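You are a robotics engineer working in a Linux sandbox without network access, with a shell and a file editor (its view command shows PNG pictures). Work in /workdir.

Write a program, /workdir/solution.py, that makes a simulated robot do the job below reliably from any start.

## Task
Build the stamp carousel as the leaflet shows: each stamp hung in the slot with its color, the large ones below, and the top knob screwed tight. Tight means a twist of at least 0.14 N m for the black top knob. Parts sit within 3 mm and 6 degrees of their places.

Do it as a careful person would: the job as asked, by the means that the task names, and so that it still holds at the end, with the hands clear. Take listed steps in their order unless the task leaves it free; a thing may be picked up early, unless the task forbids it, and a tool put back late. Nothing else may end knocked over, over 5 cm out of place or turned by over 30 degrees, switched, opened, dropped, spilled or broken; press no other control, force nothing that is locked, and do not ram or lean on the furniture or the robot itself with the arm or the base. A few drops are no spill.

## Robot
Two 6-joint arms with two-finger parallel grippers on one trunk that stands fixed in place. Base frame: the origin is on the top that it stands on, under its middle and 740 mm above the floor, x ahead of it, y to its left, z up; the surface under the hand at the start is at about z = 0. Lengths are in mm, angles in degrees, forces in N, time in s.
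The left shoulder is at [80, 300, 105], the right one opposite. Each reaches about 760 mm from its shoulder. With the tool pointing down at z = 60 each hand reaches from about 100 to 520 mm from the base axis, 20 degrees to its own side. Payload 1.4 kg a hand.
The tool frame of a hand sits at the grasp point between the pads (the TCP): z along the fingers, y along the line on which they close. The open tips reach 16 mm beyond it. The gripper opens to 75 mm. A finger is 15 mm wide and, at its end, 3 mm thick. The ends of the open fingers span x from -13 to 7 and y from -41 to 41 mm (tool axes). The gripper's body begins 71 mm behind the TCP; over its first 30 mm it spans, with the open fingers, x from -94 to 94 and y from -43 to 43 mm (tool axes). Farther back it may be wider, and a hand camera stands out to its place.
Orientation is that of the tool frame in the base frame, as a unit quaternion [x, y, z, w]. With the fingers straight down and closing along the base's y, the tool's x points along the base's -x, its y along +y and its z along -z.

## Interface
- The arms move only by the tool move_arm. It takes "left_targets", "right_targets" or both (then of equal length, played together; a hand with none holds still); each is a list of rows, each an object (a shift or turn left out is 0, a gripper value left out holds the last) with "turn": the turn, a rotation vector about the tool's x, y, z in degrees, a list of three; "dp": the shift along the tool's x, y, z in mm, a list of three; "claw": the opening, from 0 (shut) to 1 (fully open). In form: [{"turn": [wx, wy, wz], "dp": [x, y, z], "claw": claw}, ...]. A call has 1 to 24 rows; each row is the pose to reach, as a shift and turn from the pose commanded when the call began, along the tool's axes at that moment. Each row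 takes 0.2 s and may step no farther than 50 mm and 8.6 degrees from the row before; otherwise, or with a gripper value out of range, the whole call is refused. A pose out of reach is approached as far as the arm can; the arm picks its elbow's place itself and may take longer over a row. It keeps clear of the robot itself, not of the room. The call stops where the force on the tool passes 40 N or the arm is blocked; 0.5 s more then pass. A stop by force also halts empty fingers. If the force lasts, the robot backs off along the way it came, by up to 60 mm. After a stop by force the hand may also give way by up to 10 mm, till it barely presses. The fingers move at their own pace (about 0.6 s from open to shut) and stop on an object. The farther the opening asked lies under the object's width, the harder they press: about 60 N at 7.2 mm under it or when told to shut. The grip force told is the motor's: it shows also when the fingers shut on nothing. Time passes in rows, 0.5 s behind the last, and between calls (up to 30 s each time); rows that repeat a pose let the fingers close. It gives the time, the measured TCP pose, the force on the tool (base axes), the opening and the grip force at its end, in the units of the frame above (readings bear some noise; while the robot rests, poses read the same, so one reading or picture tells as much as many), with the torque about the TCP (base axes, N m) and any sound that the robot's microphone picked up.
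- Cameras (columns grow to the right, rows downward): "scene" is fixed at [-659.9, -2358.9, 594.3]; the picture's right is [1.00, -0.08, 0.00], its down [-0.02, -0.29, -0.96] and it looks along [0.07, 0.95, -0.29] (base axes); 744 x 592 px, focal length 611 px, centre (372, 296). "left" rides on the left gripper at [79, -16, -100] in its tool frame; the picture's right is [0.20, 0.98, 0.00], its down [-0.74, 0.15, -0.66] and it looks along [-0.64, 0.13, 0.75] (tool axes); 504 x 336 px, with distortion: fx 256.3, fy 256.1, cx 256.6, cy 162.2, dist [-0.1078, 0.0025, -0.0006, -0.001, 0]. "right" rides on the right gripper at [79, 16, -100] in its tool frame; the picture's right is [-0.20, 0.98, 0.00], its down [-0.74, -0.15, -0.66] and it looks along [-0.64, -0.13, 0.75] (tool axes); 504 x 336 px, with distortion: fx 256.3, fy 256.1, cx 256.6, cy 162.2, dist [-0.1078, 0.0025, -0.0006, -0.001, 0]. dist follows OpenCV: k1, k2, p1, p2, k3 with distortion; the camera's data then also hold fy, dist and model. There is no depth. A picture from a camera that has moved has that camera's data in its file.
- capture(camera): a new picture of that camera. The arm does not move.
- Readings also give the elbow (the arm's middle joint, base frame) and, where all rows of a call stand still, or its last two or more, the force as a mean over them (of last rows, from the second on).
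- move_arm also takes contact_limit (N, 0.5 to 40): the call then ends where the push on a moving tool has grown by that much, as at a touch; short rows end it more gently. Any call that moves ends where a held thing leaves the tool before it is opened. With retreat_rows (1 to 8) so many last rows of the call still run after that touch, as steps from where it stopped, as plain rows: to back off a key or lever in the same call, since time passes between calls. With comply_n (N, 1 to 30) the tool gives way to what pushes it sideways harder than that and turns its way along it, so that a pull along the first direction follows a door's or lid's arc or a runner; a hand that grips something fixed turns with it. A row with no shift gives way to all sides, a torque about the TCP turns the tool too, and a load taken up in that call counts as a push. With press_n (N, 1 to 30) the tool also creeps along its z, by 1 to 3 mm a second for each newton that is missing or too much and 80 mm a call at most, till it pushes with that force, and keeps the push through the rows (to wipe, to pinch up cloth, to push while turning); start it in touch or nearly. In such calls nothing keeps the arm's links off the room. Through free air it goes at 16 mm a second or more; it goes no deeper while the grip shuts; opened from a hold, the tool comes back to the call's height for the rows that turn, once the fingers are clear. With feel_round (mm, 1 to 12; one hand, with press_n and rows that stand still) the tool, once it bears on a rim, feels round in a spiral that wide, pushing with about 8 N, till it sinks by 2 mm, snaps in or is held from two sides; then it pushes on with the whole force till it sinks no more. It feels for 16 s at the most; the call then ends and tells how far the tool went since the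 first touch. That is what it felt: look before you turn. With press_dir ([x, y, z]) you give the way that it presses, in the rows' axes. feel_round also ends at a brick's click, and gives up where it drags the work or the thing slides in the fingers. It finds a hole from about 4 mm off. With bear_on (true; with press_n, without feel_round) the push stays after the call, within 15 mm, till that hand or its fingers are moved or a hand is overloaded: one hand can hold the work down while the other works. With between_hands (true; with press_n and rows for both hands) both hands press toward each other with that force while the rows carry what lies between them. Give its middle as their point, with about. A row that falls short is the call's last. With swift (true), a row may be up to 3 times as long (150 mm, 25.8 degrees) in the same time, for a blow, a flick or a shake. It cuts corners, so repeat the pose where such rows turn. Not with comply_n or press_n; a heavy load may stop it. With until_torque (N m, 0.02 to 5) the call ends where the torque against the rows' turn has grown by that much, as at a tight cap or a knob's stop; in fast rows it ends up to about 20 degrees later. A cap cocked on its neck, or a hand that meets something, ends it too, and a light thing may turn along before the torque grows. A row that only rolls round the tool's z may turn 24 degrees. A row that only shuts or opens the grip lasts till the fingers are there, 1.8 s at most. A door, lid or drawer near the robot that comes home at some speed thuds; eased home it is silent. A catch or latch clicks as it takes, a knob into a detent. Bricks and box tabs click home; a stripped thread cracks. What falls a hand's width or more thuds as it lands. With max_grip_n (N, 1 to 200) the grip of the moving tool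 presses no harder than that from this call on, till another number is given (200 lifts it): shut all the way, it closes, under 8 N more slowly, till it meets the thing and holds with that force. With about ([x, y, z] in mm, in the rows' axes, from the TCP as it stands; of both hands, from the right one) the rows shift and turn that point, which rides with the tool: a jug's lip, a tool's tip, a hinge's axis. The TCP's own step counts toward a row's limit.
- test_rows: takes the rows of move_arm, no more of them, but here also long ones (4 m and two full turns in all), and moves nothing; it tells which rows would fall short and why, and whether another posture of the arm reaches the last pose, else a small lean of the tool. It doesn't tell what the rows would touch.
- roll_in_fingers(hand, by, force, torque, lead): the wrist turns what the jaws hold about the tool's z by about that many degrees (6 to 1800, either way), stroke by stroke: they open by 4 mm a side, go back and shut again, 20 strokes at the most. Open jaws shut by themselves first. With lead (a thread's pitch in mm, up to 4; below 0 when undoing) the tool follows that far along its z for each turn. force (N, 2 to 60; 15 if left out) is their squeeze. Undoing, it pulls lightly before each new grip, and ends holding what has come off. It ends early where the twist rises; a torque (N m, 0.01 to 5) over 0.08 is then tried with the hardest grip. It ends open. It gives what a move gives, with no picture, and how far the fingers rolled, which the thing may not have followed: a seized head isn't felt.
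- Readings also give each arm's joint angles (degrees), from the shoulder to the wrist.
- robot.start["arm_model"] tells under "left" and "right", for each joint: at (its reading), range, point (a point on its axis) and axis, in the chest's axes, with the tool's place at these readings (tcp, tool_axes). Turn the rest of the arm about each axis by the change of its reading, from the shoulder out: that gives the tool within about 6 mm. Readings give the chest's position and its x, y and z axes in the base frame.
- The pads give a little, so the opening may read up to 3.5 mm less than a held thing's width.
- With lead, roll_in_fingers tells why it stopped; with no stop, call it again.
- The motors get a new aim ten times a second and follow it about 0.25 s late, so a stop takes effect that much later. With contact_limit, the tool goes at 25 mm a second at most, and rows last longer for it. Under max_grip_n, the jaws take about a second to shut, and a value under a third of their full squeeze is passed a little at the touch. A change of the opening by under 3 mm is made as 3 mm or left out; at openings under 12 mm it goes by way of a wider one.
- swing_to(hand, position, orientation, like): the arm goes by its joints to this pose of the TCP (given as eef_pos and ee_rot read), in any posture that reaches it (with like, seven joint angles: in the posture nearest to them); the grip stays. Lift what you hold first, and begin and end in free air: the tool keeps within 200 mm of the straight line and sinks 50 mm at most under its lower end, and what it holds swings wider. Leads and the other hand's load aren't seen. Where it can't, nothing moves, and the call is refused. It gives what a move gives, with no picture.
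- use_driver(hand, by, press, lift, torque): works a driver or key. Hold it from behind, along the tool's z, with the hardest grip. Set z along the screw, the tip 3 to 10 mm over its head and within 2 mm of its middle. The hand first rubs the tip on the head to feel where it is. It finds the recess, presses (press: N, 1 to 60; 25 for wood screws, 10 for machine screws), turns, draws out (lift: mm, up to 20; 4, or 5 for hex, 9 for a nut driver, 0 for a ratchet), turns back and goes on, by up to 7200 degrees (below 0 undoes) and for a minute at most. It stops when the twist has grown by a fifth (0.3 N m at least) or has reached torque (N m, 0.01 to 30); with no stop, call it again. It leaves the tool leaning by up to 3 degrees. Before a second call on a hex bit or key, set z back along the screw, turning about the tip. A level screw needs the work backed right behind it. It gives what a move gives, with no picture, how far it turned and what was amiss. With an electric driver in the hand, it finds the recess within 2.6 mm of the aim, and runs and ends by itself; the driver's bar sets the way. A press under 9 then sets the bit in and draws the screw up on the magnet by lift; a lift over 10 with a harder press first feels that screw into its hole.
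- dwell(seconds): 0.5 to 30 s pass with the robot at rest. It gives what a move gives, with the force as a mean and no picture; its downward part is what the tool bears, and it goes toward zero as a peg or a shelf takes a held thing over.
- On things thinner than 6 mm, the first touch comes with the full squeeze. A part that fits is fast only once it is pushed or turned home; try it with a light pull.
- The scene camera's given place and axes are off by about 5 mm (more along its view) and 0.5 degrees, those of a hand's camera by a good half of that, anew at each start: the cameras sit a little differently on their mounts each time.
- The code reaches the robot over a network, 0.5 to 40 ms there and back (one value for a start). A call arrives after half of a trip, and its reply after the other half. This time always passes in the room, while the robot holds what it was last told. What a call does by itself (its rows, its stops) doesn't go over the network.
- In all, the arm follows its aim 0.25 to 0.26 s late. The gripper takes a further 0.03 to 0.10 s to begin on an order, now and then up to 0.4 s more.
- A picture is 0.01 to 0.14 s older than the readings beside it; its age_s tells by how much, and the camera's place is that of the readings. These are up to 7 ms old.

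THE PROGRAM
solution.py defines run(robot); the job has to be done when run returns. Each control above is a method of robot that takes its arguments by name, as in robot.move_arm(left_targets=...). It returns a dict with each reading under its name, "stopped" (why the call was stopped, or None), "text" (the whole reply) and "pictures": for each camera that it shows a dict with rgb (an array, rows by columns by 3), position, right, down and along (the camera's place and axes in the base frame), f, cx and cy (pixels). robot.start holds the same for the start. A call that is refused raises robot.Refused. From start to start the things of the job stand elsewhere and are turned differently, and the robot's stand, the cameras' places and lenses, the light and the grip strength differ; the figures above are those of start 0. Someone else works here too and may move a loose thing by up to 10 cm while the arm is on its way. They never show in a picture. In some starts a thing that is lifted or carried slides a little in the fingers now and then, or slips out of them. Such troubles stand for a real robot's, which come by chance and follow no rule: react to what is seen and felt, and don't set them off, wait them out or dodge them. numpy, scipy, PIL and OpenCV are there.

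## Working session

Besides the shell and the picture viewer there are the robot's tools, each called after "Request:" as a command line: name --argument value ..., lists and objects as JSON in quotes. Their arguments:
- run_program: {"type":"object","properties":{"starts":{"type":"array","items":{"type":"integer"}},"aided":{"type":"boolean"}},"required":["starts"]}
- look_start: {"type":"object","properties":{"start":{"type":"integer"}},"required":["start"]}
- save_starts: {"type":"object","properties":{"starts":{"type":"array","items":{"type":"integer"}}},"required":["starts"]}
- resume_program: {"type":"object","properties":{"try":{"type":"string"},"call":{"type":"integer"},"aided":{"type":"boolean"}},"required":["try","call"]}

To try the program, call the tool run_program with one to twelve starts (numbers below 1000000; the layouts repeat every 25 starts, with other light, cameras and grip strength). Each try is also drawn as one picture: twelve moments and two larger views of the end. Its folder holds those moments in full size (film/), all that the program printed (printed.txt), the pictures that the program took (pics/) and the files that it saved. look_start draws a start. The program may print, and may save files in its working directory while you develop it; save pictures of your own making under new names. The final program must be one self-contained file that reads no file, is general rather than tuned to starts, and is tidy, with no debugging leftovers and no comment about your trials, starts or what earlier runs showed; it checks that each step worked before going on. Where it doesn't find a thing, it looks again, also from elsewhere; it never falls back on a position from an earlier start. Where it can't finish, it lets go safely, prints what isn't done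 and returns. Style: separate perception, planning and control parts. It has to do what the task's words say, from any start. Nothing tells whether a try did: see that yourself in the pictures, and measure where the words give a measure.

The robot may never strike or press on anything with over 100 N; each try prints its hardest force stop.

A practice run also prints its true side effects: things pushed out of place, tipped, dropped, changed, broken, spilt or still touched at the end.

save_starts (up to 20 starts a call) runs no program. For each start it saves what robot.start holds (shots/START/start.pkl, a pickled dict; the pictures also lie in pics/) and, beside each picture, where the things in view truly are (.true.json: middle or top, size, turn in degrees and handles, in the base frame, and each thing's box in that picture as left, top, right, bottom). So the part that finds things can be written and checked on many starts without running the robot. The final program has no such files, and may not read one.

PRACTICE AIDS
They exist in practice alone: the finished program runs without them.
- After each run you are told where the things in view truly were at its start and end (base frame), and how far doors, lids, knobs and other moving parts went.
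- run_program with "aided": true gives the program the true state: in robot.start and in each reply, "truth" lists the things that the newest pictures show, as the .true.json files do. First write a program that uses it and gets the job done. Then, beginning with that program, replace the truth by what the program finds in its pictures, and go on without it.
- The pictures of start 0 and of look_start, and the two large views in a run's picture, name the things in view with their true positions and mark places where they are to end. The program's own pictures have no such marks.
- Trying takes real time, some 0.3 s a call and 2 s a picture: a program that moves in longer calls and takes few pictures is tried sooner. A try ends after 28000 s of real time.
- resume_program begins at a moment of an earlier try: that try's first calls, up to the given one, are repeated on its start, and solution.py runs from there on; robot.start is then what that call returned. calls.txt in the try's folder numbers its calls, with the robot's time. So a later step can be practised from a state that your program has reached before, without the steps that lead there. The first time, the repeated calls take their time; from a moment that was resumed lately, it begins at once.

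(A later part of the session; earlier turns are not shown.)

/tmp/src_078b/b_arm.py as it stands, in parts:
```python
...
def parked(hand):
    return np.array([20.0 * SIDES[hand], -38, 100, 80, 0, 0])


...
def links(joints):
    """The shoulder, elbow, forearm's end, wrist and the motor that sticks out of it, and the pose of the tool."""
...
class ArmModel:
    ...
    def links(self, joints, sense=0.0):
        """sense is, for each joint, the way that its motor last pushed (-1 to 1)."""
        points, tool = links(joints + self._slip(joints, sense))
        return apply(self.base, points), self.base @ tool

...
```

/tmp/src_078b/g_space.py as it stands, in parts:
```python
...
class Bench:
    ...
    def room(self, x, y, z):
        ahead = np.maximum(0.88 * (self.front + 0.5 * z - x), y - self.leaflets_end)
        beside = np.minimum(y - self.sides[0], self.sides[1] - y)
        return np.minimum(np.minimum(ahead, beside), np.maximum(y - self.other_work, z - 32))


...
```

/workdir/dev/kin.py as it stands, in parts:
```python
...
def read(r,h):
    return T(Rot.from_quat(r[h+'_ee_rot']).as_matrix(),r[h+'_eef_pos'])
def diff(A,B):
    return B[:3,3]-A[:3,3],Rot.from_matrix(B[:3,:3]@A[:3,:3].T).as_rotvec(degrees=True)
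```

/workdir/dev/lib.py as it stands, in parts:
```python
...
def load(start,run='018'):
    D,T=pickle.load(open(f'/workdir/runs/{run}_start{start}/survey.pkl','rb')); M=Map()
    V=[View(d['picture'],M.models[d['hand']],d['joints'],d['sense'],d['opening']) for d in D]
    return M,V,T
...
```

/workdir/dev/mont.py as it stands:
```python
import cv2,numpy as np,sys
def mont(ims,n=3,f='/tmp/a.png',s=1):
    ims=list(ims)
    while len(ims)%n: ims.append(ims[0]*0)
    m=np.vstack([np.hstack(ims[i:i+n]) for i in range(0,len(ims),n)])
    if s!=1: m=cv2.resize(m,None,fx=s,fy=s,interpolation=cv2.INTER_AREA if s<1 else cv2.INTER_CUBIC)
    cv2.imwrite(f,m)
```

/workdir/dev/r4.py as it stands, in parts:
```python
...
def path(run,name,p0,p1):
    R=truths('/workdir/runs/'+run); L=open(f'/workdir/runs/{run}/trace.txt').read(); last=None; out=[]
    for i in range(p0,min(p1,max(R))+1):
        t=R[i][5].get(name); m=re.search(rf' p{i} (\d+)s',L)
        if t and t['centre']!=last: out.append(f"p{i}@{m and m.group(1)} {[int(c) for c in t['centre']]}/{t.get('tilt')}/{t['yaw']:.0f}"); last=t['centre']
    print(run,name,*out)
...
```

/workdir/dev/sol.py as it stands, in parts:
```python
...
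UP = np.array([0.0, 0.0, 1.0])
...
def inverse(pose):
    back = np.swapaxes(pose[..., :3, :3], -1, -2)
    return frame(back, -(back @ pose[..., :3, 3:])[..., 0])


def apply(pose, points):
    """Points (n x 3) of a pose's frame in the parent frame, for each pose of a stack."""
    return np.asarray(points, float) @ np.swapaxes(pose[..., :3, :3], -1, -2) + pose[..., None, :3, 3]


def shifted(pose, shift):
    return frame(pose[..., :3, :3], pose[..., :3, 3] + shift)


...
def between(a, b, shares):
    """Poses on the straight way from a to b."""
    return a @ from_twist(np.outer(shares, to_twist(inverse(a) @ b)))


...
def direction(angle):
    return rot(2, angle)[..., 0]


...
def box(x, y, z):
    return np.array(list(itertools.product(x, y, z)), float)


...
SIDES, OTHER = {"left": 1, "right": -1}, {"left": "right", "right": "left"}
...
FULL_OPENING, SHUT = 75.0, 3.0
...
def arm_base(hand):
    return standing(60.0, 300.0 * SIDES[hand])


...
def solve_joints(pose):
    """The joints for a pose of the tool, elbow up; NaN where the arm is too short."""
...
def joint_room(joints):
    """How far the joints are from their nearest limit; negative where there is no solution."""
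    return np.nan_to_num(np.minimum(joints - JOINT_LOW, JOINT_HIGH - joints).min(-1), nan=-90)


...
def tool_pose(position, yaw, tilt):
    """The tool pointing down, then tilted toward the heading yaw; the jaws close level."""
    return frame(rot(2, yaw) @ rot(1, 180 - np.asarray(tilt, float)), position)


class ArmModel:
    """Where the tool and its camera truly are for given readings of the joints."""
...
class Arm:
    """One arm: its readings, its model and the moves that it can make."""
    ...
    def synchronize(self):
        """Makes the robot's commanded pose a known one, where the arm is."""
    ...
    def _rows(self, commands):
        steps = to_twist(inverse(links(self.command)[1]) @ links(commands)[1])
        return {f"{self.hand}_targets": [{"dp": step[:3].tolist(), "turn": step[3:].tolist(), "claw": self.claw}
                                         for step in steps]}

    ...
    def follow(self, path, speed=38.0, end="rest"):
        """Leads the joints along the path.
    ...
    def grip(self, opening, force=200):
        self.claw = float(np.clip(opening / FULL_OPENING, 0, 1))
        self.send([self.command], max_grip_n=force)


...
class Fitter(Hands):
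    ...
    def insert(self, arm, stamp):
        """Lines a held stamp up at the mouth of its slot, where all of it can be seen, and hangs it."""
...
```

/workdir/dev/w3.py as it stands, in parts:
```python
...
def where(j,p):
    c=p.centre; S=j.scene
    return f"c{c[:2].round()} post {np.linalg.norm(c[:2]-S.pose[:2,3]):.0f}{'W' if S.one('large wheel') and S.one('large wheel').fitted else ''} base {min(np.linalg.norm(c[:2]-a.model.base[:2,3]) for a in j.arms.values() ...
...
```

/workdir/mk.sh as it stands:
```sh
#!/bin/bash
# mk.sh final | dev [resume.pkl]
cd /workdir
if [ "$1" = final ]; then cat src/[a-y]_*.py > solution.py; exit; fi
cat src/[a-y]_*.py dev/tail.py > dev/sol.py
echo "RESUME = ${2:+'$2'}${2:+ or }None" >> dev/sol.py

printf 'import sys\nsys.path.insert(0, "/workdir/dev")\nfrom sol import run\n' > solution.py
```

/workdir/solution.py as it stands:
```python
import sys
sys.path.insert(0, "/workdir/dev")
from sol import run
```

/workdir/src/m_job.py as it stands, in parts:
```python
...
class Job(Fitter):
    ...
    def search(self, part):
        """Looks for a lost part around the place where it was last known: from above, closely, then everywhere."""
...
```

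```bash
cd /workdir/dev && cat > own7.py <<'E'
from lib import *
from scipy.optimize import minimize
rows=pickle.load(open('own6.pkl','rb'))
# drop near duplicates
keep=[];K=[]
for r in rows:
    c=r[2]; k=np.r_[c[len(c)//2][1:],c[0][1:],r[0]*100]
    if all(abs(k-q).max()>0.8 for q in K): K.append(k); keep.append(r)
rows=keep; print(len(rows),sum(not r[0] for r in rows))
C=np.concatenate([r[2][:len(r[2])] for r in rows]); idx=np.concatenate([[i]*len(r[2]) for i,r in enumerate(rows)]); side=np.array([SIDES[rows[i][1]] for i in idx])
ok=np.array([r[0] for r in rows]); starts=np.r_[0,np.flatnonzero(np.diff(idx))+1]
points,tools=links(C)
across=np.c_[0*side,-600*side,0*side].astype(float)[:,None]
PK={h:links(parked(OTHER[h]))[0][:2] for h in SIDES}
pk=np.array([PK['left'] if s>0 else PK['right'] for s in side])
def model(p):
    bx,bz,br,cx,cy,cz,cr,dx,dy,dz,dr,fx,fy,fz,fr,tx,ty,tz,tr,r0,r2,r3,ph,pl=p
    S=np.array([(bx,0,bz,br),(cx,cy,cz,cr),(dx,dy,dz,dr),(fx,fy,fz,fr),(fx,-fy,fz,fr),(tx,ty,tz,tr),(tx,-ty,tz,tr)])
    loc=S[None,:,:3]*np.c_[np.ones(len(side)),side,np.ones(len(side))][:,None]
    centres=np.einsum('nij,nkj->nki',tools[:,:3,:3],loc)+tools[:,None,:3,3]
    plate=box([2],(-pl,pl),[ph]); room=[]
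    for start,end,radius in ((*plate,r0),(points[:,None,0],points[:,None,1],46),(plate[0]+across,plate[1]+across,r2),(pk[:,:1]+across,pk[:,1:]+across,r3)):
        share=np.clip(np.sum((centres-start)*(end-start),-1)/np.sum((end-start)**2,-1),0,1)
        room.append(np.linalg.norm(centres-start-share[...,None]*(end-start),axis=-1)-S[:,3]-radius)
    return np.minimum.reduceat(np.min(room,(0,2)),starts)
p0=np.array([-56,-59,67,82,-18.5,-120,19,82,-18.5,-120,19,-4.5,52,-61,20,1,41,-5,13.5,37.5,47,52,46,71.])
def loss(p):
    m=model(p)*np.where(ok,1,-1)
    return np.sum(np.log1p(np.minimum(np.logaddexp(0,-m/1.0),30)))+np.sum(((p-p0)/25)**2)
def errs(p):
    m=model(p); return int(((m<0)&ok).sum()),int(((m>=0)&~ok).sum())
print(loss(p0),errs(p0))
rng=np.random.default_rng(0); best=None
for t in range(8):
    q=p0+rng.normal(0,2,len(p0)); q[3:11]+=rng.normal(0,10,8)*[1,1,1,.4,1,1,1,.4]
    r=minimize(loss,q,method='L-BFGS-B',options=dict(maxiter=120,eps=0.02))
    print(round(r.fun,1),errs(r.x),r.x.round(1))
E
time python3 own7.py
```

```text
242 93
111.42527997171041 (50, 15)
17.4 (3, 2) [ -52.1  -65.6   57.6   71.1  -17.7 -114.8   21.7   80.5  -23.7 -118.4   17.8   -4.1   42.2  -71.4   11.7   -2.3    9.1   -0.4   16.    37.4   39.1   49.4   44.8   78.4]
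17.3 (2, 1) [ -55.   -67.    58.4   70.7  -17.6 -112.4   20.7   79.3  -22.3 -119.1   19.5   -4.8   41.4  -72.1   12.3   -2.1    9.1   -0.8   15.3   37.4   39.5   48.6   44.4   79.3]
18.2 (3, 1) [ -49.1  -62.5   55.8   62.7   -5.7 -116.9   14.3   77.3  -20.9 -117.3   21.1   -6.    41.9  -70.    13.9   -1.7   14.9    4.1   13.7   39.8   41.2   49.7   43.9   73.6]
18.2 (2, 1) [ -52.4  -67.1   56.    62.7   -7.2 -115.    14.8   77.4  -20.9 -117.9   21.3   -5.7   43.   -69.3   13.7   -1.5   15.     3.7   13.    40.5   42.4   52.    44.7   73.1]
18.2 (3, 2) [ -42.3  -52.1   50.1   70.4  -17.3 -114.5   21.7   80.8  -23.8 -119.4   17.8   -5.    41.8  -71.4   12.6    2.1   16.4   -1.2   10.    37.4   42.3   50.7   45.4   78.5]
17.4 (2, 3) [ -51.4  -66.3   56.9   71.2  -17.8 -113.8   21.3   80.4  -23.6 -118.9   18.1   -5.    41.3  -71.8   12.7   -1.4    9.2    0.4   15.    37.5   40.    50.8   44.3   78.7]
17.5 (2, 3) [ -50.7  -66.6   57.5   71.3  -17.7 -114.    21.2   81.8  -24.3 -119.3   16.9   -4.6   41.6  -71.2   12.4   -0.7    8.9    0.8   14.3   37.6   41.    51.    44.2   78.6]
17.4 (3, 3) [ -53.8  -66.4   58.    80.4  -23.6 -119.    18.1   70.9  -17.7 -115.7   22.1   -4.2   42.5  -71.3   11.9   -2.3    9.2   -0.5   16.    37.6   39.2   48.9   44.9   78.4]
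real	5m20.290s
user	6m15.623s
sys	0m11.768s
```

```bash
cd /workdir/dev && sed -n 1,40p body3.py | cut -c1-200; cat > own8.py <<'E'
exec(open('own7.py').read().split("print(loss(p0)")[0])
def show(name,p):
    m=model(np.array(p,float)); print(name,round(loss(np.array(p,float)),1),errs(np.array(p,float)),'worst ok',np.sort(m[ok])[:6].round(1),'worst bad',np.sort(m[~ok])[::-1][:6].round(1))
show('p0',p0)
p=p0.copy(); p[3:11]=[71,-17.7,-114.5,21.5,80.5,-23.7,-119,18]; show('A',p)
p[3:11]=[75,-20,-116,21.5]*2; show('B',p)
show('C',[-52,-66,57.5,71,-17.7,-114.5,21.5,80.5,-23.7,-119,18,-4.5,42,-71,12.3,-2,9,0,15.5,37.5,39.5,49.5,44.5,78.5])
from scipy.optimize import minimize
base=np.array([-52,-66,57.5,75,-20,-116,21.5,75,-20,-116,21.5,-4.5,42,-71,12.3,-2,15,0,13.5,37.5,41,50,44.5,74])
def full(x):
    p=base.copy(); p[3:7]=p[7:11]=x[:4]; p[[18,23,22,20]]=x[4:]; return p
r=minimize(lambda x:loss(full(x)),np.r_[base[3:7],base[[18,23,22,20]]],method='L-BFGS-B',options=dict(maxiter=60,eps=0.02)); print(r.x.round(1)); show('D',full(r.x))
E
time python3 own8.py
```

```text
import sys, pickle
sys.path.insert(0, '/workdir/dev')
from sol import *
import sol
def run(robot):
    rng = np.random.default_rng(robot.start['left_eef_pos'][0].__hash__() % 1000); out = []
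    arms = {hand: Arm(robot, hand, ArmModel(hand)) for hand in SIDES}
    for hand, arm in arms.items():
        arm.synchronize(); arm.grip(SHUT); arm.follow([parked(hand)], end='roughly')
    for hand, arm in arms.items():
        base = arm_base(hand); other = arm_base('left' if hand == 'right' else 'right')[:3, 3]
        for where, count in (('other', 260), ('mast', 260)):
            n = 0
            while n < count:
                centre = other if where == 'other' else np.array([-20., 0, 0])
                a = rng.uniform(-180, 180); r = rng.uniform(50, 170) if where == 'other' else rng.uniform(60, 170); z = rng.choice([rng.uniform(0, 70), rng.uniform(20, 260)])
                place = centre + direction(a) * r + z * UP
                if place[0] < -30: continue
                tool = tool_pose(place, rng.uniform(0, 360), rng.uniform(-45, 60))
                away = direction(a) + (0.6 * direction(0) if where == 'mast' else 0)
                hover = shifted(tool, unit(away) * 130)
                q = solve_joints(inverse(base) @ between(hover, tool, np.linspace(0, 1, 8)))
                if joint_room(q).min() < 3 or own_room(q, hand).min() < 15: continue
                n += 1
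                rows = np.vstack([np.linspace(arm.command, q[0], 8)[1:], q[-1:]])
                arm.claw = 43 / 75
                try: rep = robot.test_rows(**arm._rows(rows))
                except robot.Refused as e: rep = {'text': 'REFUSED ' + str(e)}
                out.append((hand, where, hover, tool, rep['text']))
    pickle.dump((out, {h: a.joints for h, a in arms.items()}), open('body3.pkl', 'wb'))
242 93
p0 111.4 (50, 15) worst ok [-19.1 -16.8 -13.3 -12.8 -11.8  -9.4] worst bad [6.8 6.7 5.7 5.7 5.5 5.1]
A 92.0 (49, 6) worst ok [-19.1 -16.8 -13.3 -12.8 -11.8  -9.4] worst bad [2.3 1.1 1.  0.1 0.1 0. ]
B 99.2 (48, 12) worst ok [-19.1 -16.8 -13.3 -12.8 -11.8  -9.4] worst bad [3.8 3.7 3.3 2.7 2.6 2.3]
C 17.4 (2, 3) worst ok [-1.4 -0.5  0.   0.3  0.6  1.2] worst bad [21.9  0.1  0.  -0.3 -0.7 -0.7]
[  73.7  -19.2 -119.5   23.8   15.    77.8   45.    38.6]
D 20.8 (6, 6) worst ok [-2.  -0.6 -0.4 -0.3 -0.2 -0. ] worst bad [21.4  1.7  1.1  0.2  0.   0. ]
real	0m3.226s
user	0m4.569s
sys	0m0.139s
```

```bash
cd /workdir && ls runs/*/body*.pkl dev/body*.pkl; cd dev; python3 - <<'E'
import pickle,glob
for f in sorted(glob.glob('/workdir/runs/*/body*.pkl')):
    d=pickle.load(open(f,'rb')); out=d[0] if isinstance(d,tuple) else d
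    print(f,len(out),[type(x).__name__ for x in out[0]])
    n=0
    for o in out:
        t=[x for x in o if isinstance(x,str) and len(x)>30]
        if t and 'short' in t[0]:
            print('   ',t[0][:420].replace('\n',' | ')); n+=1
            if n>1: break
E
sed -n 1,30p body.py | cut -c1-180
```

```text
dev/body.pkl
dev/body2.pkl
runs/035_start0/body3.pkl
runs/035_start1/body3.pkl
/workdir/runs/035_start0/body3.pkl 1040 ['str', 'str', 'ndarray', 'ndarray', 'str']
    left hand would fall short: row 7, 8 (row 7: the arm would meet the robot's body; short by 88.0 mm and 12.0 degrees; another posture of the arm reaches the last pose)
    left hand would fall short: row 7, 8 (row 7: the arm would meet the robot's body; short by 70.0 mm and 12.0 degrees; another posture of the arm reaches the last pose)
/workdir/runs/035_start1/body3.pkl 1040 ['str', 'str', 'ndarray', 'ndarray', 'str']
    left hand would fall short: row 7, 8 (row 7: the arm would meet the robot's body; short by 24.0 mm and 6.0 degrees; another posture of the arm reaches the last pose)
    left hand would fall short: row 7, 8 (row 7: the arm would meet the robot's body; short by 25.0 mm and 2.0 degrees; no clear posture reaches the last pose from here; it does with the tool turned by [-9.0, 11.0, -4.0] degrees about the base axes)
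import sys, pickle
sys.path.insert(0, '/workdir/dev')
from sol import *
def run(robot):
    rng = np.random.default_rng(0); out = []
    for hand in ('left', 'right'):
        arm = Arm(robot, hand, ArmModel(hand)); arm.synchronize()
        n = 0
        while n < (700 if hand == 'left' else 150):
            a = rng.uniform(-140, 140); r = rng.uniform(50, 190); z = rng.choice([rng.uniform(0, 20), rng.uniform(20, 200)])
            tool = tool_pose(direction(a) * r + z * UP, rng.uniform(0, 360), rng.uniform(-45, 60))
            hover = shifted(tool, direction(a) * 110)
            q = solve_joints(between(hover, tool, np.linspace(0, 1, 8)))
            if joint_room(q).min() < 3: continue
            room = own_room(q, hand_balls(hand, 46))
            if not (room[0] > 30 and room[-1] < 10): continue
            n += 1
            rows = np.vstack([np.linspace(arm.command, q[0], 8)[1:], q[-1:]])
            arm.claw = [46 / 75, 0.04, 1.0][n % 3 if n > 400 else 0]
            try: rep = robot.test_rows(**arm._rows(rows))
            except robot.Refused as e: rep = {'text': 'REFUSED ' + str(e)}
            if n < 4: print(rep['text'][:400], [k for k in rep])
            out.append((hand, hover, tool, arm.claw, rep['text']))
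    pickle.dump(out, open('/workdir/dev/body.pkl', 'wb'))
```

```bash
cd /workdir && ./mk.sh dev && cat > dev/body4.py <<'E'
import sys, pickle
sys.path.insert(0, '/workdir/dev')
from sol import *
def rooms(joints,hand,opening):
    s=SIDES[hand]
    spheres = np.array([(-52, 0, -66, 57.5), (73.7,-19.2*s,-119.5,23.8), (-4.5, 42, -71, 12.3), (-4.5, -42, -71, 12.3),(-2, opening/2, 0, 13), (-2, -opening/2, 0, 13)])
    points, tools = links(joints)
    centres = apply(tools, spheres[:, :3])
    other = OTHER[hand]
    plate, across, room = box([2], (-78, 78), [45]), (arm_base(other) - arm_base(hand))[:3, 3], []
    for start, end, radius in ((*plate, 37.5), (points[:, None, 0], points[:, None, 1], 46),(*plate + across, 39), (*links(parked(other))[0][:2] + across, 50)):
        share = np.clip(np.sum((centres - start) * (end - start), -1) / np.sum((end - start) ** 2, -1), 0, 1)
        room.append(np.linalg.norm(centres - start - share[..., None] * (end - start), axis=-1) - spheres[:, 3] - radius)
    return np.array(room)
def run(robot):
    import os
    seed=int(os.getcwd().split('start')[-1]); rng = np.random.default_rng(seed); out = []
    arms = {hand: Arm(robot, hand, ArmModel(hand)) for hand in SIDES}
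    for hand, arm in arms.items():
        arm.synchronize(); arm.grip(SHUT); arm.follow([parked(hand)], end='roughly')
    hand=list(SIDES)[seed%2]; arm=arms[hand]; base=arm_base(hand); quota={}
    for trial in range(400000):
        if len(out)>=900: break
        centre=arm_base(OTHER[hand] if rng.random()<0.4 else hand)[:3,3]
        a = rng.uniform(-180, 180); r = rng.uniform(50, 220); z = rng.choice([rng.uniform(5, 70), rng.uniform(20, 260)])
        place = centre + direction(a) * r + z * UP
        if place[0] < -10: continue
        tool = tool_pose(place, rng.uniform(0, 360), rng.uniform(-45, 60))
        q1=solve_joints(inverse(base)@tool)
        if joint_room(q1)<3: continue
        opening=rng.choice([3,14,35,43,49]); R=rooms(q1[None],hand,opening)[:,0]
        if not -9<R.min()<14: continue
        key=np.unravel_index(R.argmin(),R.shape)
        if quota.get(key,0)>=(130 if key[0]<2 else 50): continue
        hover = shifted(tool, direction(a) * 70+rng.uniform(0,40)*UP)
        q = solve_joints(inverse(base) @ between(hover, tool, np.linspace(0, 1, 8)))
        if joint_room(q).min() < 3: continue
        line=np.linspace(arm.command, q[0], 8)
        if rooms(np.linspace(arm.command, q[0], 30),hand,opening).min()<20 or rooms(q,hand,opening).min()<R.min()-0.5: continue
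        if (np.sum(links(q)[0][:,3]*direction(q[:,0]),-1)).min()<40: continue
        quota[key]=quota.get(key,0)+1
        arm.claw = opening / 75
        try: rep = robot.test_rows(**arm._rows(np.vstack([line[1:], q[-1:]])))
        except robot.Refused as e: rep = {'text': 'REFUSED ' + str(e)}
        out.append((hand, q1, opening, rep['text']))
    print(len(out),{(int(a),int(b)):v for (a,b),v in quota.items()})
    pickle.dump(out, open('body4.pkl', 'wb'))
E
printf 'import sys\nsys.path.insert(0, "/workdir/dev")\nfrom body4 import run\n' > solution.py
```

```text
(no output)
```

Request:
run_program --starts '[0,1]' --aided true

```text
start 0: the program crashed; ended at 1 s after 1 calls; force stops 0; side effects: none; picture: runs/079_start0/film.png
truly, at the start (base frame, mm): long wooden sleeve middle [277.0, -287.0, 33.0], turned -9.0 degrees; large stamp wheel middle [438.0, 73.0, 15.0], turned -72.0 degrees; large red stamp middle [288.0, -59.0, 32.0], turned 160.0 degrees; large blue stamp middle [84.0, 126.0, 32.0], turned -72.0 degrees; large purple stamp middle [283.0, 103.0, 32.0], turned -103.0 degrees; large green stamp middle [375.0, 272.0, 32.0], turned -136.0 degrees; large teal stamp middle [219.0, -104.0, 32.0], turned 171.0 degrees; large orange stamp middle [161.0, 132.0, 32.0], turned -164.0 degrees; short wooden sleeve middle [456.0, -121.0, 23.0], turned 109.0 degrees; small stamp wheel middle [419.0, -390.0, 15.0], turned 91.0 degrees; small black stamp middle [218.0, -483.0, 29.0], turned -131.0 degrees; small orange stamp middle [378.0, -497.0, 29.0], turned -32.0 degrees; small green stamp middle [174.0, -154.0, 29.0], turned -160.0 degrees; small red stamp middle [228.0, -353.0, 29.0], turned -9.0 degrees; small blue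 stamp middle [469.0, -272.0, 29.0], turned 21.0 degrees; small yellow stamp middle [181.0, -372.0, 29.0], turned 177.0 degrees
truly, at the end (base frame, mm): long wooden sleeve middle [277.0, -287.0, 33.0], turned -9.0 degrees; large stamp wheel middle [438.0, 73.0, 15.0], turned -72.0 degrees; large red stamp middle [288.0, -59.0, 32.0], turned 160.0 degrees; large blue stamp middle [84.0, 126.0, 32.0], turned -72.0 degrees; large purple stamp middle [283.0, 103.0, 32.0], turned -103.0 degrees; large green stamp middle [375.0, 272.0, 32.0], turned -136.0 degrees; large teal stamp middle [219.0, -104.0, 32.0], turned 171.0 degrees; large orange stamp middle [161.0, 132.0, 32.0], turned -164.0 degrees; short wooden sleeve middle [456.0, -121.0, 23.0], turned 109.0 degrees; small stamp wheel middle [419.0, -390.0, 15.0], turned 91.0 degrees; small black stamp middle [218.0, -483.0, 29.0], turned -131.0 degrees; small orange stamp middle [378.0, -497.0, 29.0], turned -32.0 degrees; small green stamp middle [174.0, -154.0, 29.0], turned -160.0 degrees; small red stamp middle [228.0, -353.0, 29.0], turned -9.0 degrees; small blue stamp middle [469.0, -272.0, 29.0], turned 21.0 degrees; small yellow stamp middle [181.0, -372.0, 29.0], turned 177.0 degrees
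Traceback (most recent call last):
  File "/workdir/dev/body4.py", line 20, in run
    arm.synchronize(); arm.grip(SHUT); arm.follow([parked(hand)], end='roughly')
                       ~~~~~~~~^^^^^^
  File "/workdir/dev/sol.py", line 2168, in grip
    self.send([self.command], max_grip_n=force)
    ~~~~~~~~~^^^^^^^^^^^^^^^^^^^^^^^^^^^^^^^^^^
  File "/workdir/dev/sol.py", line 2101, in send
    reply = self.robot.move_arm(**self._rows(batch), **options)
                                  ~~~~~~~~~~^^^^^^^
  File "/workdir/dev/sol.py", line 2851, in g
    if pre: pre(s, *a, **k)
            ~~~^^^^^^^^^^^^
  File "/workdir/dev/sol.py", line 2899, in <lambda>
    _wrap(Arm, '_rows', lambda a, c: setattr(_R, 'cmd', (a.hand, a.command.copy(), np.array(c))))
                                     ~~~~~~~^^^^^^^^^^^^^^^^^^^^^^^^^^^^^^^^^^^^^^^^^^^^^^^^^^^^
AttributeError: 'NoneType' object has no attribute 'cmd' and no __dict__ for setting new attributes

start 1: the program crashed; ended at 1 s after 1 calls; force stops 0; side effects: none; picture: runs/079_start1/film.png
truly, at the start (base frame, mm): long wooden sleeve middle [399.0, 21.0, 33.0], turned 35.0 degrees; large stamp wheel middle [395.0, 345.0, 15.0], turned -85.0 degrees; large blue stamp middle [361.0, 571.0, 32.0], turned -74.0 degrees; large green stamp middle [200.0, 187.0, 32.0], turned 57.0 degrees; large pink stamp middle [375.0, 504.0, 32.0], turned 77.0 degrees; large teal stamp middle [216.0, -74.0, 32.0], turned 139.0 degrees; short wooden sleeve middle [491.0, 216.0, 23.0], turned 70.0 degrees; small stamp wheel middle [402.0, -100.0, 15.0], turned -17.0 degrees; small orange stamp middle [106.0, -112.0, 29.0], turned -84.0 degrees; small green stamp middle [241.0, 98.0, 29.0], turned 117.0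 degrees; small red stamp middle [244.0, -3.0, 29.0], turned -15.0 degrees; small blue stamp middle [288.0, 36.0, 29.0], turned -68.0 degrees; small yellow stamp middle [473.0, 34.0, 29.0], turned 111.0 degrees; brass collar middle [460.0, 148.0, 4.0], turned 132.0 degrees; black top knob middle [129.0, 67.0, 15.0], turned 180.0 degrees; binder front cover middle [465.0, -296.0, 16.0], turned 0.0 degrees
truly, at the end (base frame, mm): long wooden sleeve middle [399.0, 21.0, 33.0], turned 35.0 degrees; large stamp wheel middle [395.0, 345.0, 15.0], turned -85.0 degrees; large blue stamp middle [361.0, 571.0, 32.0], turned -74.0 degrees; large green stamp middle [200.0, 187.0, 32.0], turned 57.0 degrees; large pink stamp middle [375.0, 504.0, 32.0], turned 77.0 degrees; large teal stamp middle [216.0, -74.0, 32.0], turned 139.0 degrees; short wooden sleeve middle [491.0, 216.0, 23.0], turned 70.0 degrees; small stamp wheel middle [402.0, -100.0, 15.0], turned -17.0 degrees; small orange stamp middle [106.0, -112.0, 29.0], turned -84.0 degrees; small green stamp middle [241.0, 98.0, 29.0], turned 117.0 degrees; small red stamp middle [244.0, -3.0, 29.0], turned -15.0 degrees; small blue stamp middle [288.0, 36.0, 29.0], turned -68.0 degrees; small yellow stamp middle [473.0, 34.0, 29.0], turned 111.0 degrees; brass collar middle [460.0, 148.0, 4.0], turned 132.0 degrees; black top knob middle [129.0, 67.0, 15.0], turned 180.0 degrees; binder front cover middle [465.0, -296.0, 16.0], turned 0.0 degrees
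Traceback (most recent call last):
  File "/workdir/dev/body4.py", line 20, in run
    arm.synchronize(); arm.grip(SHUT); arm.follow([parked(hand)], end='roughly')
                       ~~~~~~~~^^^^^^
  File "/workdir/dev/sol.py", line 2168, in grip
    self.send([self.command], max_grip_n=force)
    ~~~~~~~~~^^^^^^^^^^^^^^^^^^^^^^^^^^^^^^^^^^
  File "/workdir/dev/sol.py", line 2101, in send
    reply = self.robot.move_arm(**self._rows(batch), **options)
                                  ~~~~~~~~~~^^^^^^^
  File "/workdir/dev/sol.py", line 2851, in g
    if pre: pre(s, *a, **k)
            ~~~^^^^^^^^^^^^
  File "/workdir/dev/sol.py", line 2899, in <lambda>
    _wrap(Arm, '_rows', lambda a, c: setattr(_R, 'cmd', (a.hand, a.command.copy(), np.array(c))))
                                     ~~~~~~~^^^^^^^^^^^^^^^^^^^^^^^^^^^^^^^^^^^^^^^^^^^^^^^^^^^^
AttributeError: 'NoneType' object has no attribute 'cmd' and no __dict__ for setting new attributes
```

```bash
cd /workdir && cat src/[a-y]_*.py > dev/plain.py && sed -i 's/^from sol import \*/from plain import */' dev/body4.py
```

```text
(no output)
```

Request:
run_program --starts '[0,1]' --aided true

```text
start 0: the program ran to its end; ended at 17 s after 906 calls; force stops 0; side effects: none; picture: runs/080_start0/film.png
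truly, at the start (base frame, mm): long wooden sleeve middle [277.0, -287.0, 33.0], turned -9.0 degrees; large stamp wheel middle [438.0, 73.0, 15.0], turned -72.0 degrees; large red stamp middle [288.0, -59.0, 32.0], turned 160.0 degrees; large blue stamp middle [84.0, 126.0, 32.0], turned -72.0 degrees; large purple stamp middle [283.0, 103.0, 32.0], turned -103.0 degrees; large green stamp middle [375.0, 272.0, 32.0], turned -136.0 degrees; large teal stamp middle [219.0, -104.0, 32.0], turned 171.0 degrees; large orange stamp middle [161.0, 132.0, 32.0], turned -164.0 degrees; short wooden sleeve middle [456.0, -121.0, 23.0], turned 109.0 degrees; small stamp wheel middle [419.0, -390.0, 15.0], turned 91.0 degrees; small black stamp middle [218.0, -483.0, 29.0], turned -131.0 degrees; small orange stamp middle [378.0, -497.0, 29.0], turned -32.0 degrees; small green stamp middle [174.0, -154.0, 29.0], turned -160.0 degrees; small red stamp middle [228.0, -353.0, 29.0], turned -9.0 degrees; small blue stamp middle [469.0, -272.0, 29.0], turned 21.0 degrees; small yellow stamp middle [181.0, -372.0, 29.0], turned 177.0 degrees
truly, at the end (base frame, mm): long wooden sleeve middle [277.0, -287.0, 33.0], turned -9.0 degrees; large stamp wheel middle [438.0, 73.0, 15.0], turned -72.0 degrees; large red stamp middle [288.0, -59.0, 32.0], turned 160.0 degrees; large blue stamp middle [84.0, 126.0, 32.0], turned -72.0 degrees; large purple stamp middle [283.0, 103.0, 32.0], turned -103.0 degrees; large green stamp middle [375.0, 272.0, 32.0], turned -136.0 degrees; large teal stamp middle [219.0, -104.0, 32.0], turned 171.0 degrees; large orange stamp middle [161.0, 132.0, 32.0], turned -164.0 degrees; short wooden sleeve middle [456.0, -121.0, 23.0], turned 109.0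 degrees; small stamp wheel middle [419.0, -390.0, 15.0], turned 91.0 degrees; small black stamp middle [218.0, -483.0, 29.0], turned -131.0 degrees; small orange stamp middle [378.0, -497.0, 29.0], turned -32.0 degrees; small green stamp middle [174.0, -154.0, 29.0], turned -160.0 degrees; small red stamp middle [228.0, -353.0, 29.0], turned -9.0 degrees; small blue stamp middle [469.0, -272.0, 29.0], turned 21.0 degrees; small yellow stamp middle [181.0, -372.0, 29.0], turned 177.0 degrees
900 {(1, 3): 59, (1, 0): 65, (0, 5): 73, (0, 0): 114, (1, 1): 130, (3, 0): 38, (0, 4): 114, (1, 2): 80, (0, 2): 38, (1, 4): 13, (2, 5): 20, (0, 1): 44, (2, 4): 22, (2, 0): 49, (0, 3): 18, (2, 2): 3, (1, 5): 4, (3, 5): 1, (2, 1): 5, (2, 3): 6, (3, 1): 2, (3, 3): 2}

start 1: the program ran to its end; ended at 42 s after 906 calls; force stops 0; side effects: none; picture: runs/080_start1/film.png
truly, at the start (base frame, mm): long wooden sleeve middle [399.0, 21.0, 33.0], turned 35.0 degrees; large stamp wheel middle [395.0, 345.0, 15.0], turned -85.0 degrees; large blue stamp middle [361.0, 571.0, 32.0], turned -74.0 degrees; large green stamp middle [200.0, 187.0, 32.0], turned 57.0 degrees; large pink stamp middle [375.0, 504.0, 32.0], turned 77.0 degrees; large teal stamp middle [216.0, -74.0, 32.0], turned 139.0 degrees; short wooden sleeve middle [491.0, 216.0, 23.0], turned 70.0 degrees; small stamp wheel middle [402.0, -100.0, 15.0], turned -17.0 degrees; small orange stamp middle [106.0, -112.0, 29.0], turned -84.0 degrees; small green stamp middle [241.0, 98.0, 29.0], turned 117.0 degrees; small red stamp middle [244.0, -3.0, 29.0], turned -15.0 degrees; small blue stamp middle [288.0, 36.0, 29.0], turned -68.0 degrees; small yellow stamp middle [473.0, 34.0, 29.0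], turned 111.0 degrees; brass collar middle [460.0, 148.0, 4.0], turned 132.0 degrees; black top knob middle [129.0, 67.0, 15.0], turned 180.0 degrees; binder front cover middle [465.0, -296.0, 16.0], turned 0.0 degrees
truly, at the end (base frame, mm): long wooden sleeve middle [399.0, 21.0, 33.0], turned 35.0 degrees; large stamp wheel middle [395.0, 345.0, 15.0], turned -85.0 degrees; large blue stamp middle [361.0, 571.0, 32.0], turned -74.0 degrees; large green stamp middle [200.0, 187.0, 32.0], turned 57.0 degrees; large pink stamp middle [375.0, 504.0, 32.0], turned 77.0 degrees; large teal stamp middle [216.0, -74.0, 32.0], turned 139.0 degrees; short wooden sleeve middle [491.0, 216.0, 23.0], turned 70.0 degrees; small stamp wheel middle [402.0, -100.0, 15.0], turned -17.0 degrees; small orange stamp middle [106.0, -112.0, 29.0], turned -84.0 degrees; small green stamp middle [241.0, 98.0, 29.0], turned 117.0 degrees; small red stamp middle [244.0, -3.0, 29.0], turned -15.0 degrees; small blue stamp middle [288.0, 36.0, 29.0], turned -68.0 degrees; small yellow stamp middle [473.0, 34.0, 29.0], turned 111.0 degrees; brass collar middle [460.0, 148.0, 4.0], turned 132.0 degrees; black top knob middle [129.0, 67.0, 15.0], turned 180.0 degrees; yellow tab card middle [297.0, -382.0, 14.0], turned 0.0 degrees
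900 {(0, 3): 38, (0, 4): 66, (0, 5): 82, (2, 0): 50, (1, 0): 78, (1, 1): 130, (0, 1): 37, (3, 0): 38, (1, 3): 89, (0, 0): 130, (1, 2): 66, (0, 2): 16, (2, 5): 19, (2, 4): 21, (2, 1): 5, (1, 5): 17, (3, 2): 2, (2, 2): 3, (3, 4): 1, (3, 1): 2, (1, 4): 6, (3, 5): 1, (2, 3): 3}
```

```bash
cd /workdir/dev && cat > own9.py <<'E'
from lib import *
import re
from scipy.optimize import least_squares
D=[];skip=0
for s in (0,1):
    for hand,q,opening,text in pickle.load(open(f'/workdir/runs/080_start{s}/body4.pkl','rb')):
        m=re.search(r'fall short: row ([\d, ]+)',text)
        if text.startswith('REFUSED') or (m and m[1].strip()!='8'): skip+=1; continue
        D.append((SIDES[hand],q,opening,not m, text))
print(len(D),skip,sum(d[3] for d in D))
from collections import Counter
print(Counter(re.search(r'row 8: ([^;]*)',d[4])[1] for d in D if not d[3]))
side=np.array([d[0] for d in D]); C=np.array([d[1] for d in D]); op=np.array([d[2] for d in D],float); ok=np.array([d[3] for d in D])
points,tools=links(C); across=np.c_[0*side,-600*side,0*side].astype(float)[:,None]
pk=np.array([links(parked('right' if s>0 else 'left'))[0][:2] for s in side])
names='bx bz br cx cy cz cr fx fy fz fr tx ty tz tr r0 r2 r3 ph pl px kf kt'.split()
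def model(p,full=False):
    bx,bz,br,cx,cy,cz,cr,fx,fy,fz,fr,tx,ty,tz,tr,r0,r2,r3,ph,pl,px,kf,kt=p
    S=np.array([(bx,0,bz,br),(cx,cy,cz,cr),(fx,fy,fz,fr),(fx,-fy,fz,fr),(tx,ty,tz,tr),(tx,-ty,tz,tr)])
    loc=S[None,:,:3]*np.c_[np.ones(len(side)),side,np.ones(len(side))][:,None]
    loc[...,1]+=(op*side)[:,None]/20*np.array([0,0,kf,-kf,kt,-kt])
    centres=np.einsum('nij,nkj->nki',tools[:,:3,:3],loc)+tools[:,None,:3,3]
    plate=box([px],(-pl,pl),[ph]); room=[]
    for start,end,radius in ((*plate,r0),(points[:,None,0],points[:,None,1],46),(plate[0]+across,plate[1]+across,r2),(pk[:,:1]+across,pk[:,1:]+across,r3)):
        share=np.clip(np.sum((centres-start)*(end-start),-1)/np.sum((end-start)**2,-1),0,1)
        room.append(np.linalg.norm(centres-start-share[...,None]*(end-start),axis=-1)-S[:,3]-radius)
    return np.array(room) if full else np.min(room,(0,2))
old=np.array([-56,-59,67,82,-18.5,-120,19,-4.5,52,-61,20,1,41,-5,13.5,37.5,47,52,46,71,2,0,0.])
new=np.array([-52,-66,57.5,73.7,-19.2,-119.5,23.8,-4.5,42,-71,12.3,-2,0,0,13,37.5,39,50,45,78,2,0,10.])
def show(n,p):
    m=model(p); print(n,int(((m<0)&ok).sum()),int(((m>=0)&~ok).sum()),'worst ok',np.sort(m[ok])[[0,3,10,30]].round(1),'worst bad',np.sort(m[~ok])[::-1][[0,3,10,30]].round(1))
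show('old',old); show('new',new)
if __name__=='__main__':
  for p in (new,old):
    for w in (3,1.5):
        f=lambda x:np.r_[np.sqrt(np.logaddexp(0,-model(x)*np.where(ok,1,-1)/w)),(x-p)/15]
        x=least_squares(f,p,loss='soft_l1',max_nfev=60).x; show('fit',x)
    print(dict(zip(names,x.round(1).tolist())))
E
time OMP_NUM_THREADS=1 python3 own9.py
```

```text
1517 283 1269
Counter({"the arm would meet the robot's body": 232, 'the arm would meet the other arm': 16})
old 950 21 worst ok [-41.6 -35.8 -29.2 -26.7] worst bad [13.1  3.7  2.1 -1.2]
new 420 35 worst ok [-9.  -8.9 -8.6 -8. ] worst bad [12.2 11.2  5.1  0.5]
fit 35 107 worst ok [-6.9 -4.5 -2.  -0.3] worst bad [26.8 24.1 17.5  5.9]
fit 47 91 worst ok [-7.1 -4.8 -2.5 -0.6] worst bad [22.8 21.7 14.3  5.1]
{'bx': -54.5, 'bz': -69.3, 'br': 48.6, 'cx': 77.9, 'cy': -16.2, 'cz': -119.9, 'cr': 17.4, 'fx': -11.0, 'fy': 24.4, 'fz': -75.5, 'fr': 19.7, 'tx': -3.4, 'ty': -0.7, 'tz': -7.5, 'tr': 14.3, 'r0': 40.6, 'r2': 44.2, 'r3': 48.8, 'ph': 44.9, 'pl': 72.2, 'px': 1.0, 'kf': 0.5, 'kt': 4.5}
fit 32 100 worst ok [-8.  -4.6 -2.  -0. ] worst bad [34.5 27.5 19.8  7.5]
fit 44 92 worst ok [-6.9 -4.9 -2.5 -0.6] worst bad [30.1 23.  17.3  5.9]
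{'bx': -33.8, 'bz': -74.0, 'br': 48.8, 'cx': 78.4, 'cy': -16.0, 'cz': -120.8, 'cr': 17.4, 'fx': -7.7, 'fy': 26.6, 'fz': -79.9, 'fr': 14.5, 'tx': -0.6, 'ty': 0.8, 'tz': -2.8, 'tr': 10.4, 'r0': 39.5, 'r2': 45.3, 'r3': 50.4, 'ph': 46.1, 'pl': 73.1, 'px': 0.4, 'kf': 0.9, 'kt': -5.5}
real	0m22.073s
user	0m21.927s
sys	0m0.063s
```

```bash
cd /workdir/dev && cat > own10.py <<'E'
__name__='x'
exec(open('own9.py').read())
R=model(new,True); m=R.min((0,2)); K=[np.unravel_index(R[:,i].argmin(),R[:,i].shape) for i in range(len(m))]
K=np.array(K)
for a in range(4):
  for b in range(6):
    s=(K[:,0]==a)&(K[:,1]==b)
    if s.sum()>12: print((a,b),' '.join(f'{(~ok[s&(m>=lo)&(m<lo+3)]).sum()}/{(s&(m>=lo)&(m<lo+3)).sum()}' for lo in range(-9,14,3)))
sh=[tuple(map(float,re.search(r'short by ([\d.]+) mm and ([\d.]+)',d[4]).groups())) for d in D if not d[3]]
print(np.percentile(sh,[0,5,25,50,90],axis=0))
print(sorted(sh)[:30])
print([d[4] for d in D if d[3]][:2])
E
OMP_NUM_THREADS=1 python3 own10.py
```

```text
1517 283 1269
Counter({"the arm would meet the robot's body": 232, 'the arm would meet the other arm': 16})
old 950 21 worst ok [-41.6 -35.8 -29.2 -26.7] worst bad [13.1  3.7  2.1 -1.2]
new 420 35 worst ok [-9.  -8.9 -8.6 -8. ] worst bad [12.2 11.2  5.1  0.5]
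(0, 0) 7/30 3/14 5/30 0/27 0/28 0/17 1/19 0/14
(0, 1) 10/15 6/10 5/16 4/11 0/6 0/8 0/8 0/5
(0, 2) 2/6 2/7 3/9 1/8 1/9 0/10 1/10 0/6
(0, 3) 1/6 2/4 0/1 0/6 0/3 0/2 0/2 0/2
(0, 4) 10/23 7/26 3/28 1/23 1/18 0/18 0/29 0/14
(0, 5) 10/15 3/10 4/17 3/16 0/9 1/16 0/10 0/8
(1, 0) 5/20 2/17 0/17 0/13 0/21 0/16 0/19 0/8
(1, 1) 28/36 18/32 12/38 4/41 2/32 0/27 0/25 0/10
(1, 2) 16/22 12/23 3/24 0/21 1/23 0/23 0/18 0/14
(1, 3) 6/20 1/18 1/14 1/15 0/14 0/14 0/10 0/11
(1, 4) 4/4 3/5 1/4 0/4 0/3 0/6 0/2 0/2
(2, 0) 4/12 2/3 2/4 1/5 1/6 1/9 0/8 1/3
(2, 4) 1/2 0/3 1/1 1/4 0/0 0/3 1/3 0/2
(2, 5) 3/6 1/4 3/9 0/4 0/1 1/6 0/3 0/2
(3, 0) 0/6 1/5 0/8 1/4 1/10 0/6 2/13 0/6
[[ 3.    0.  ]
 [ 3.    0.  ]
 [ 5.75  0.  ]
 [ 9.    0.  ]
 [26.3   0.  ]]
[(3.0, 0.0), (3.0, 0.0), (3.0, 0.0), (3.0, 0.0), (3.0, 0.0), (3.0, 0.0), (3.0, 0.0), (3.0, 0.0), (3.0, 0.0), (3.0, 0.0), (3.0, 0.0), (3.0, 0.0), (3.0, 0.0), (3.0, 0.0), (3.0, 0.0), (3.0, 0.0), (3.0, 0.0), (3.0, 0.0), (3.0, 0.0), (3.0, 0.0), (3.0, 0.0), (3.0, 0.0), (4.0, 0.0), (4.0, 0.0), (4.0, 0.0), (4.0, 0.0), (4.0, 0.0), (4.0, 0.0), (4.0, 0.0), (4.0, 0.0)]
['every row is in reach', 'every row is in reach']
```

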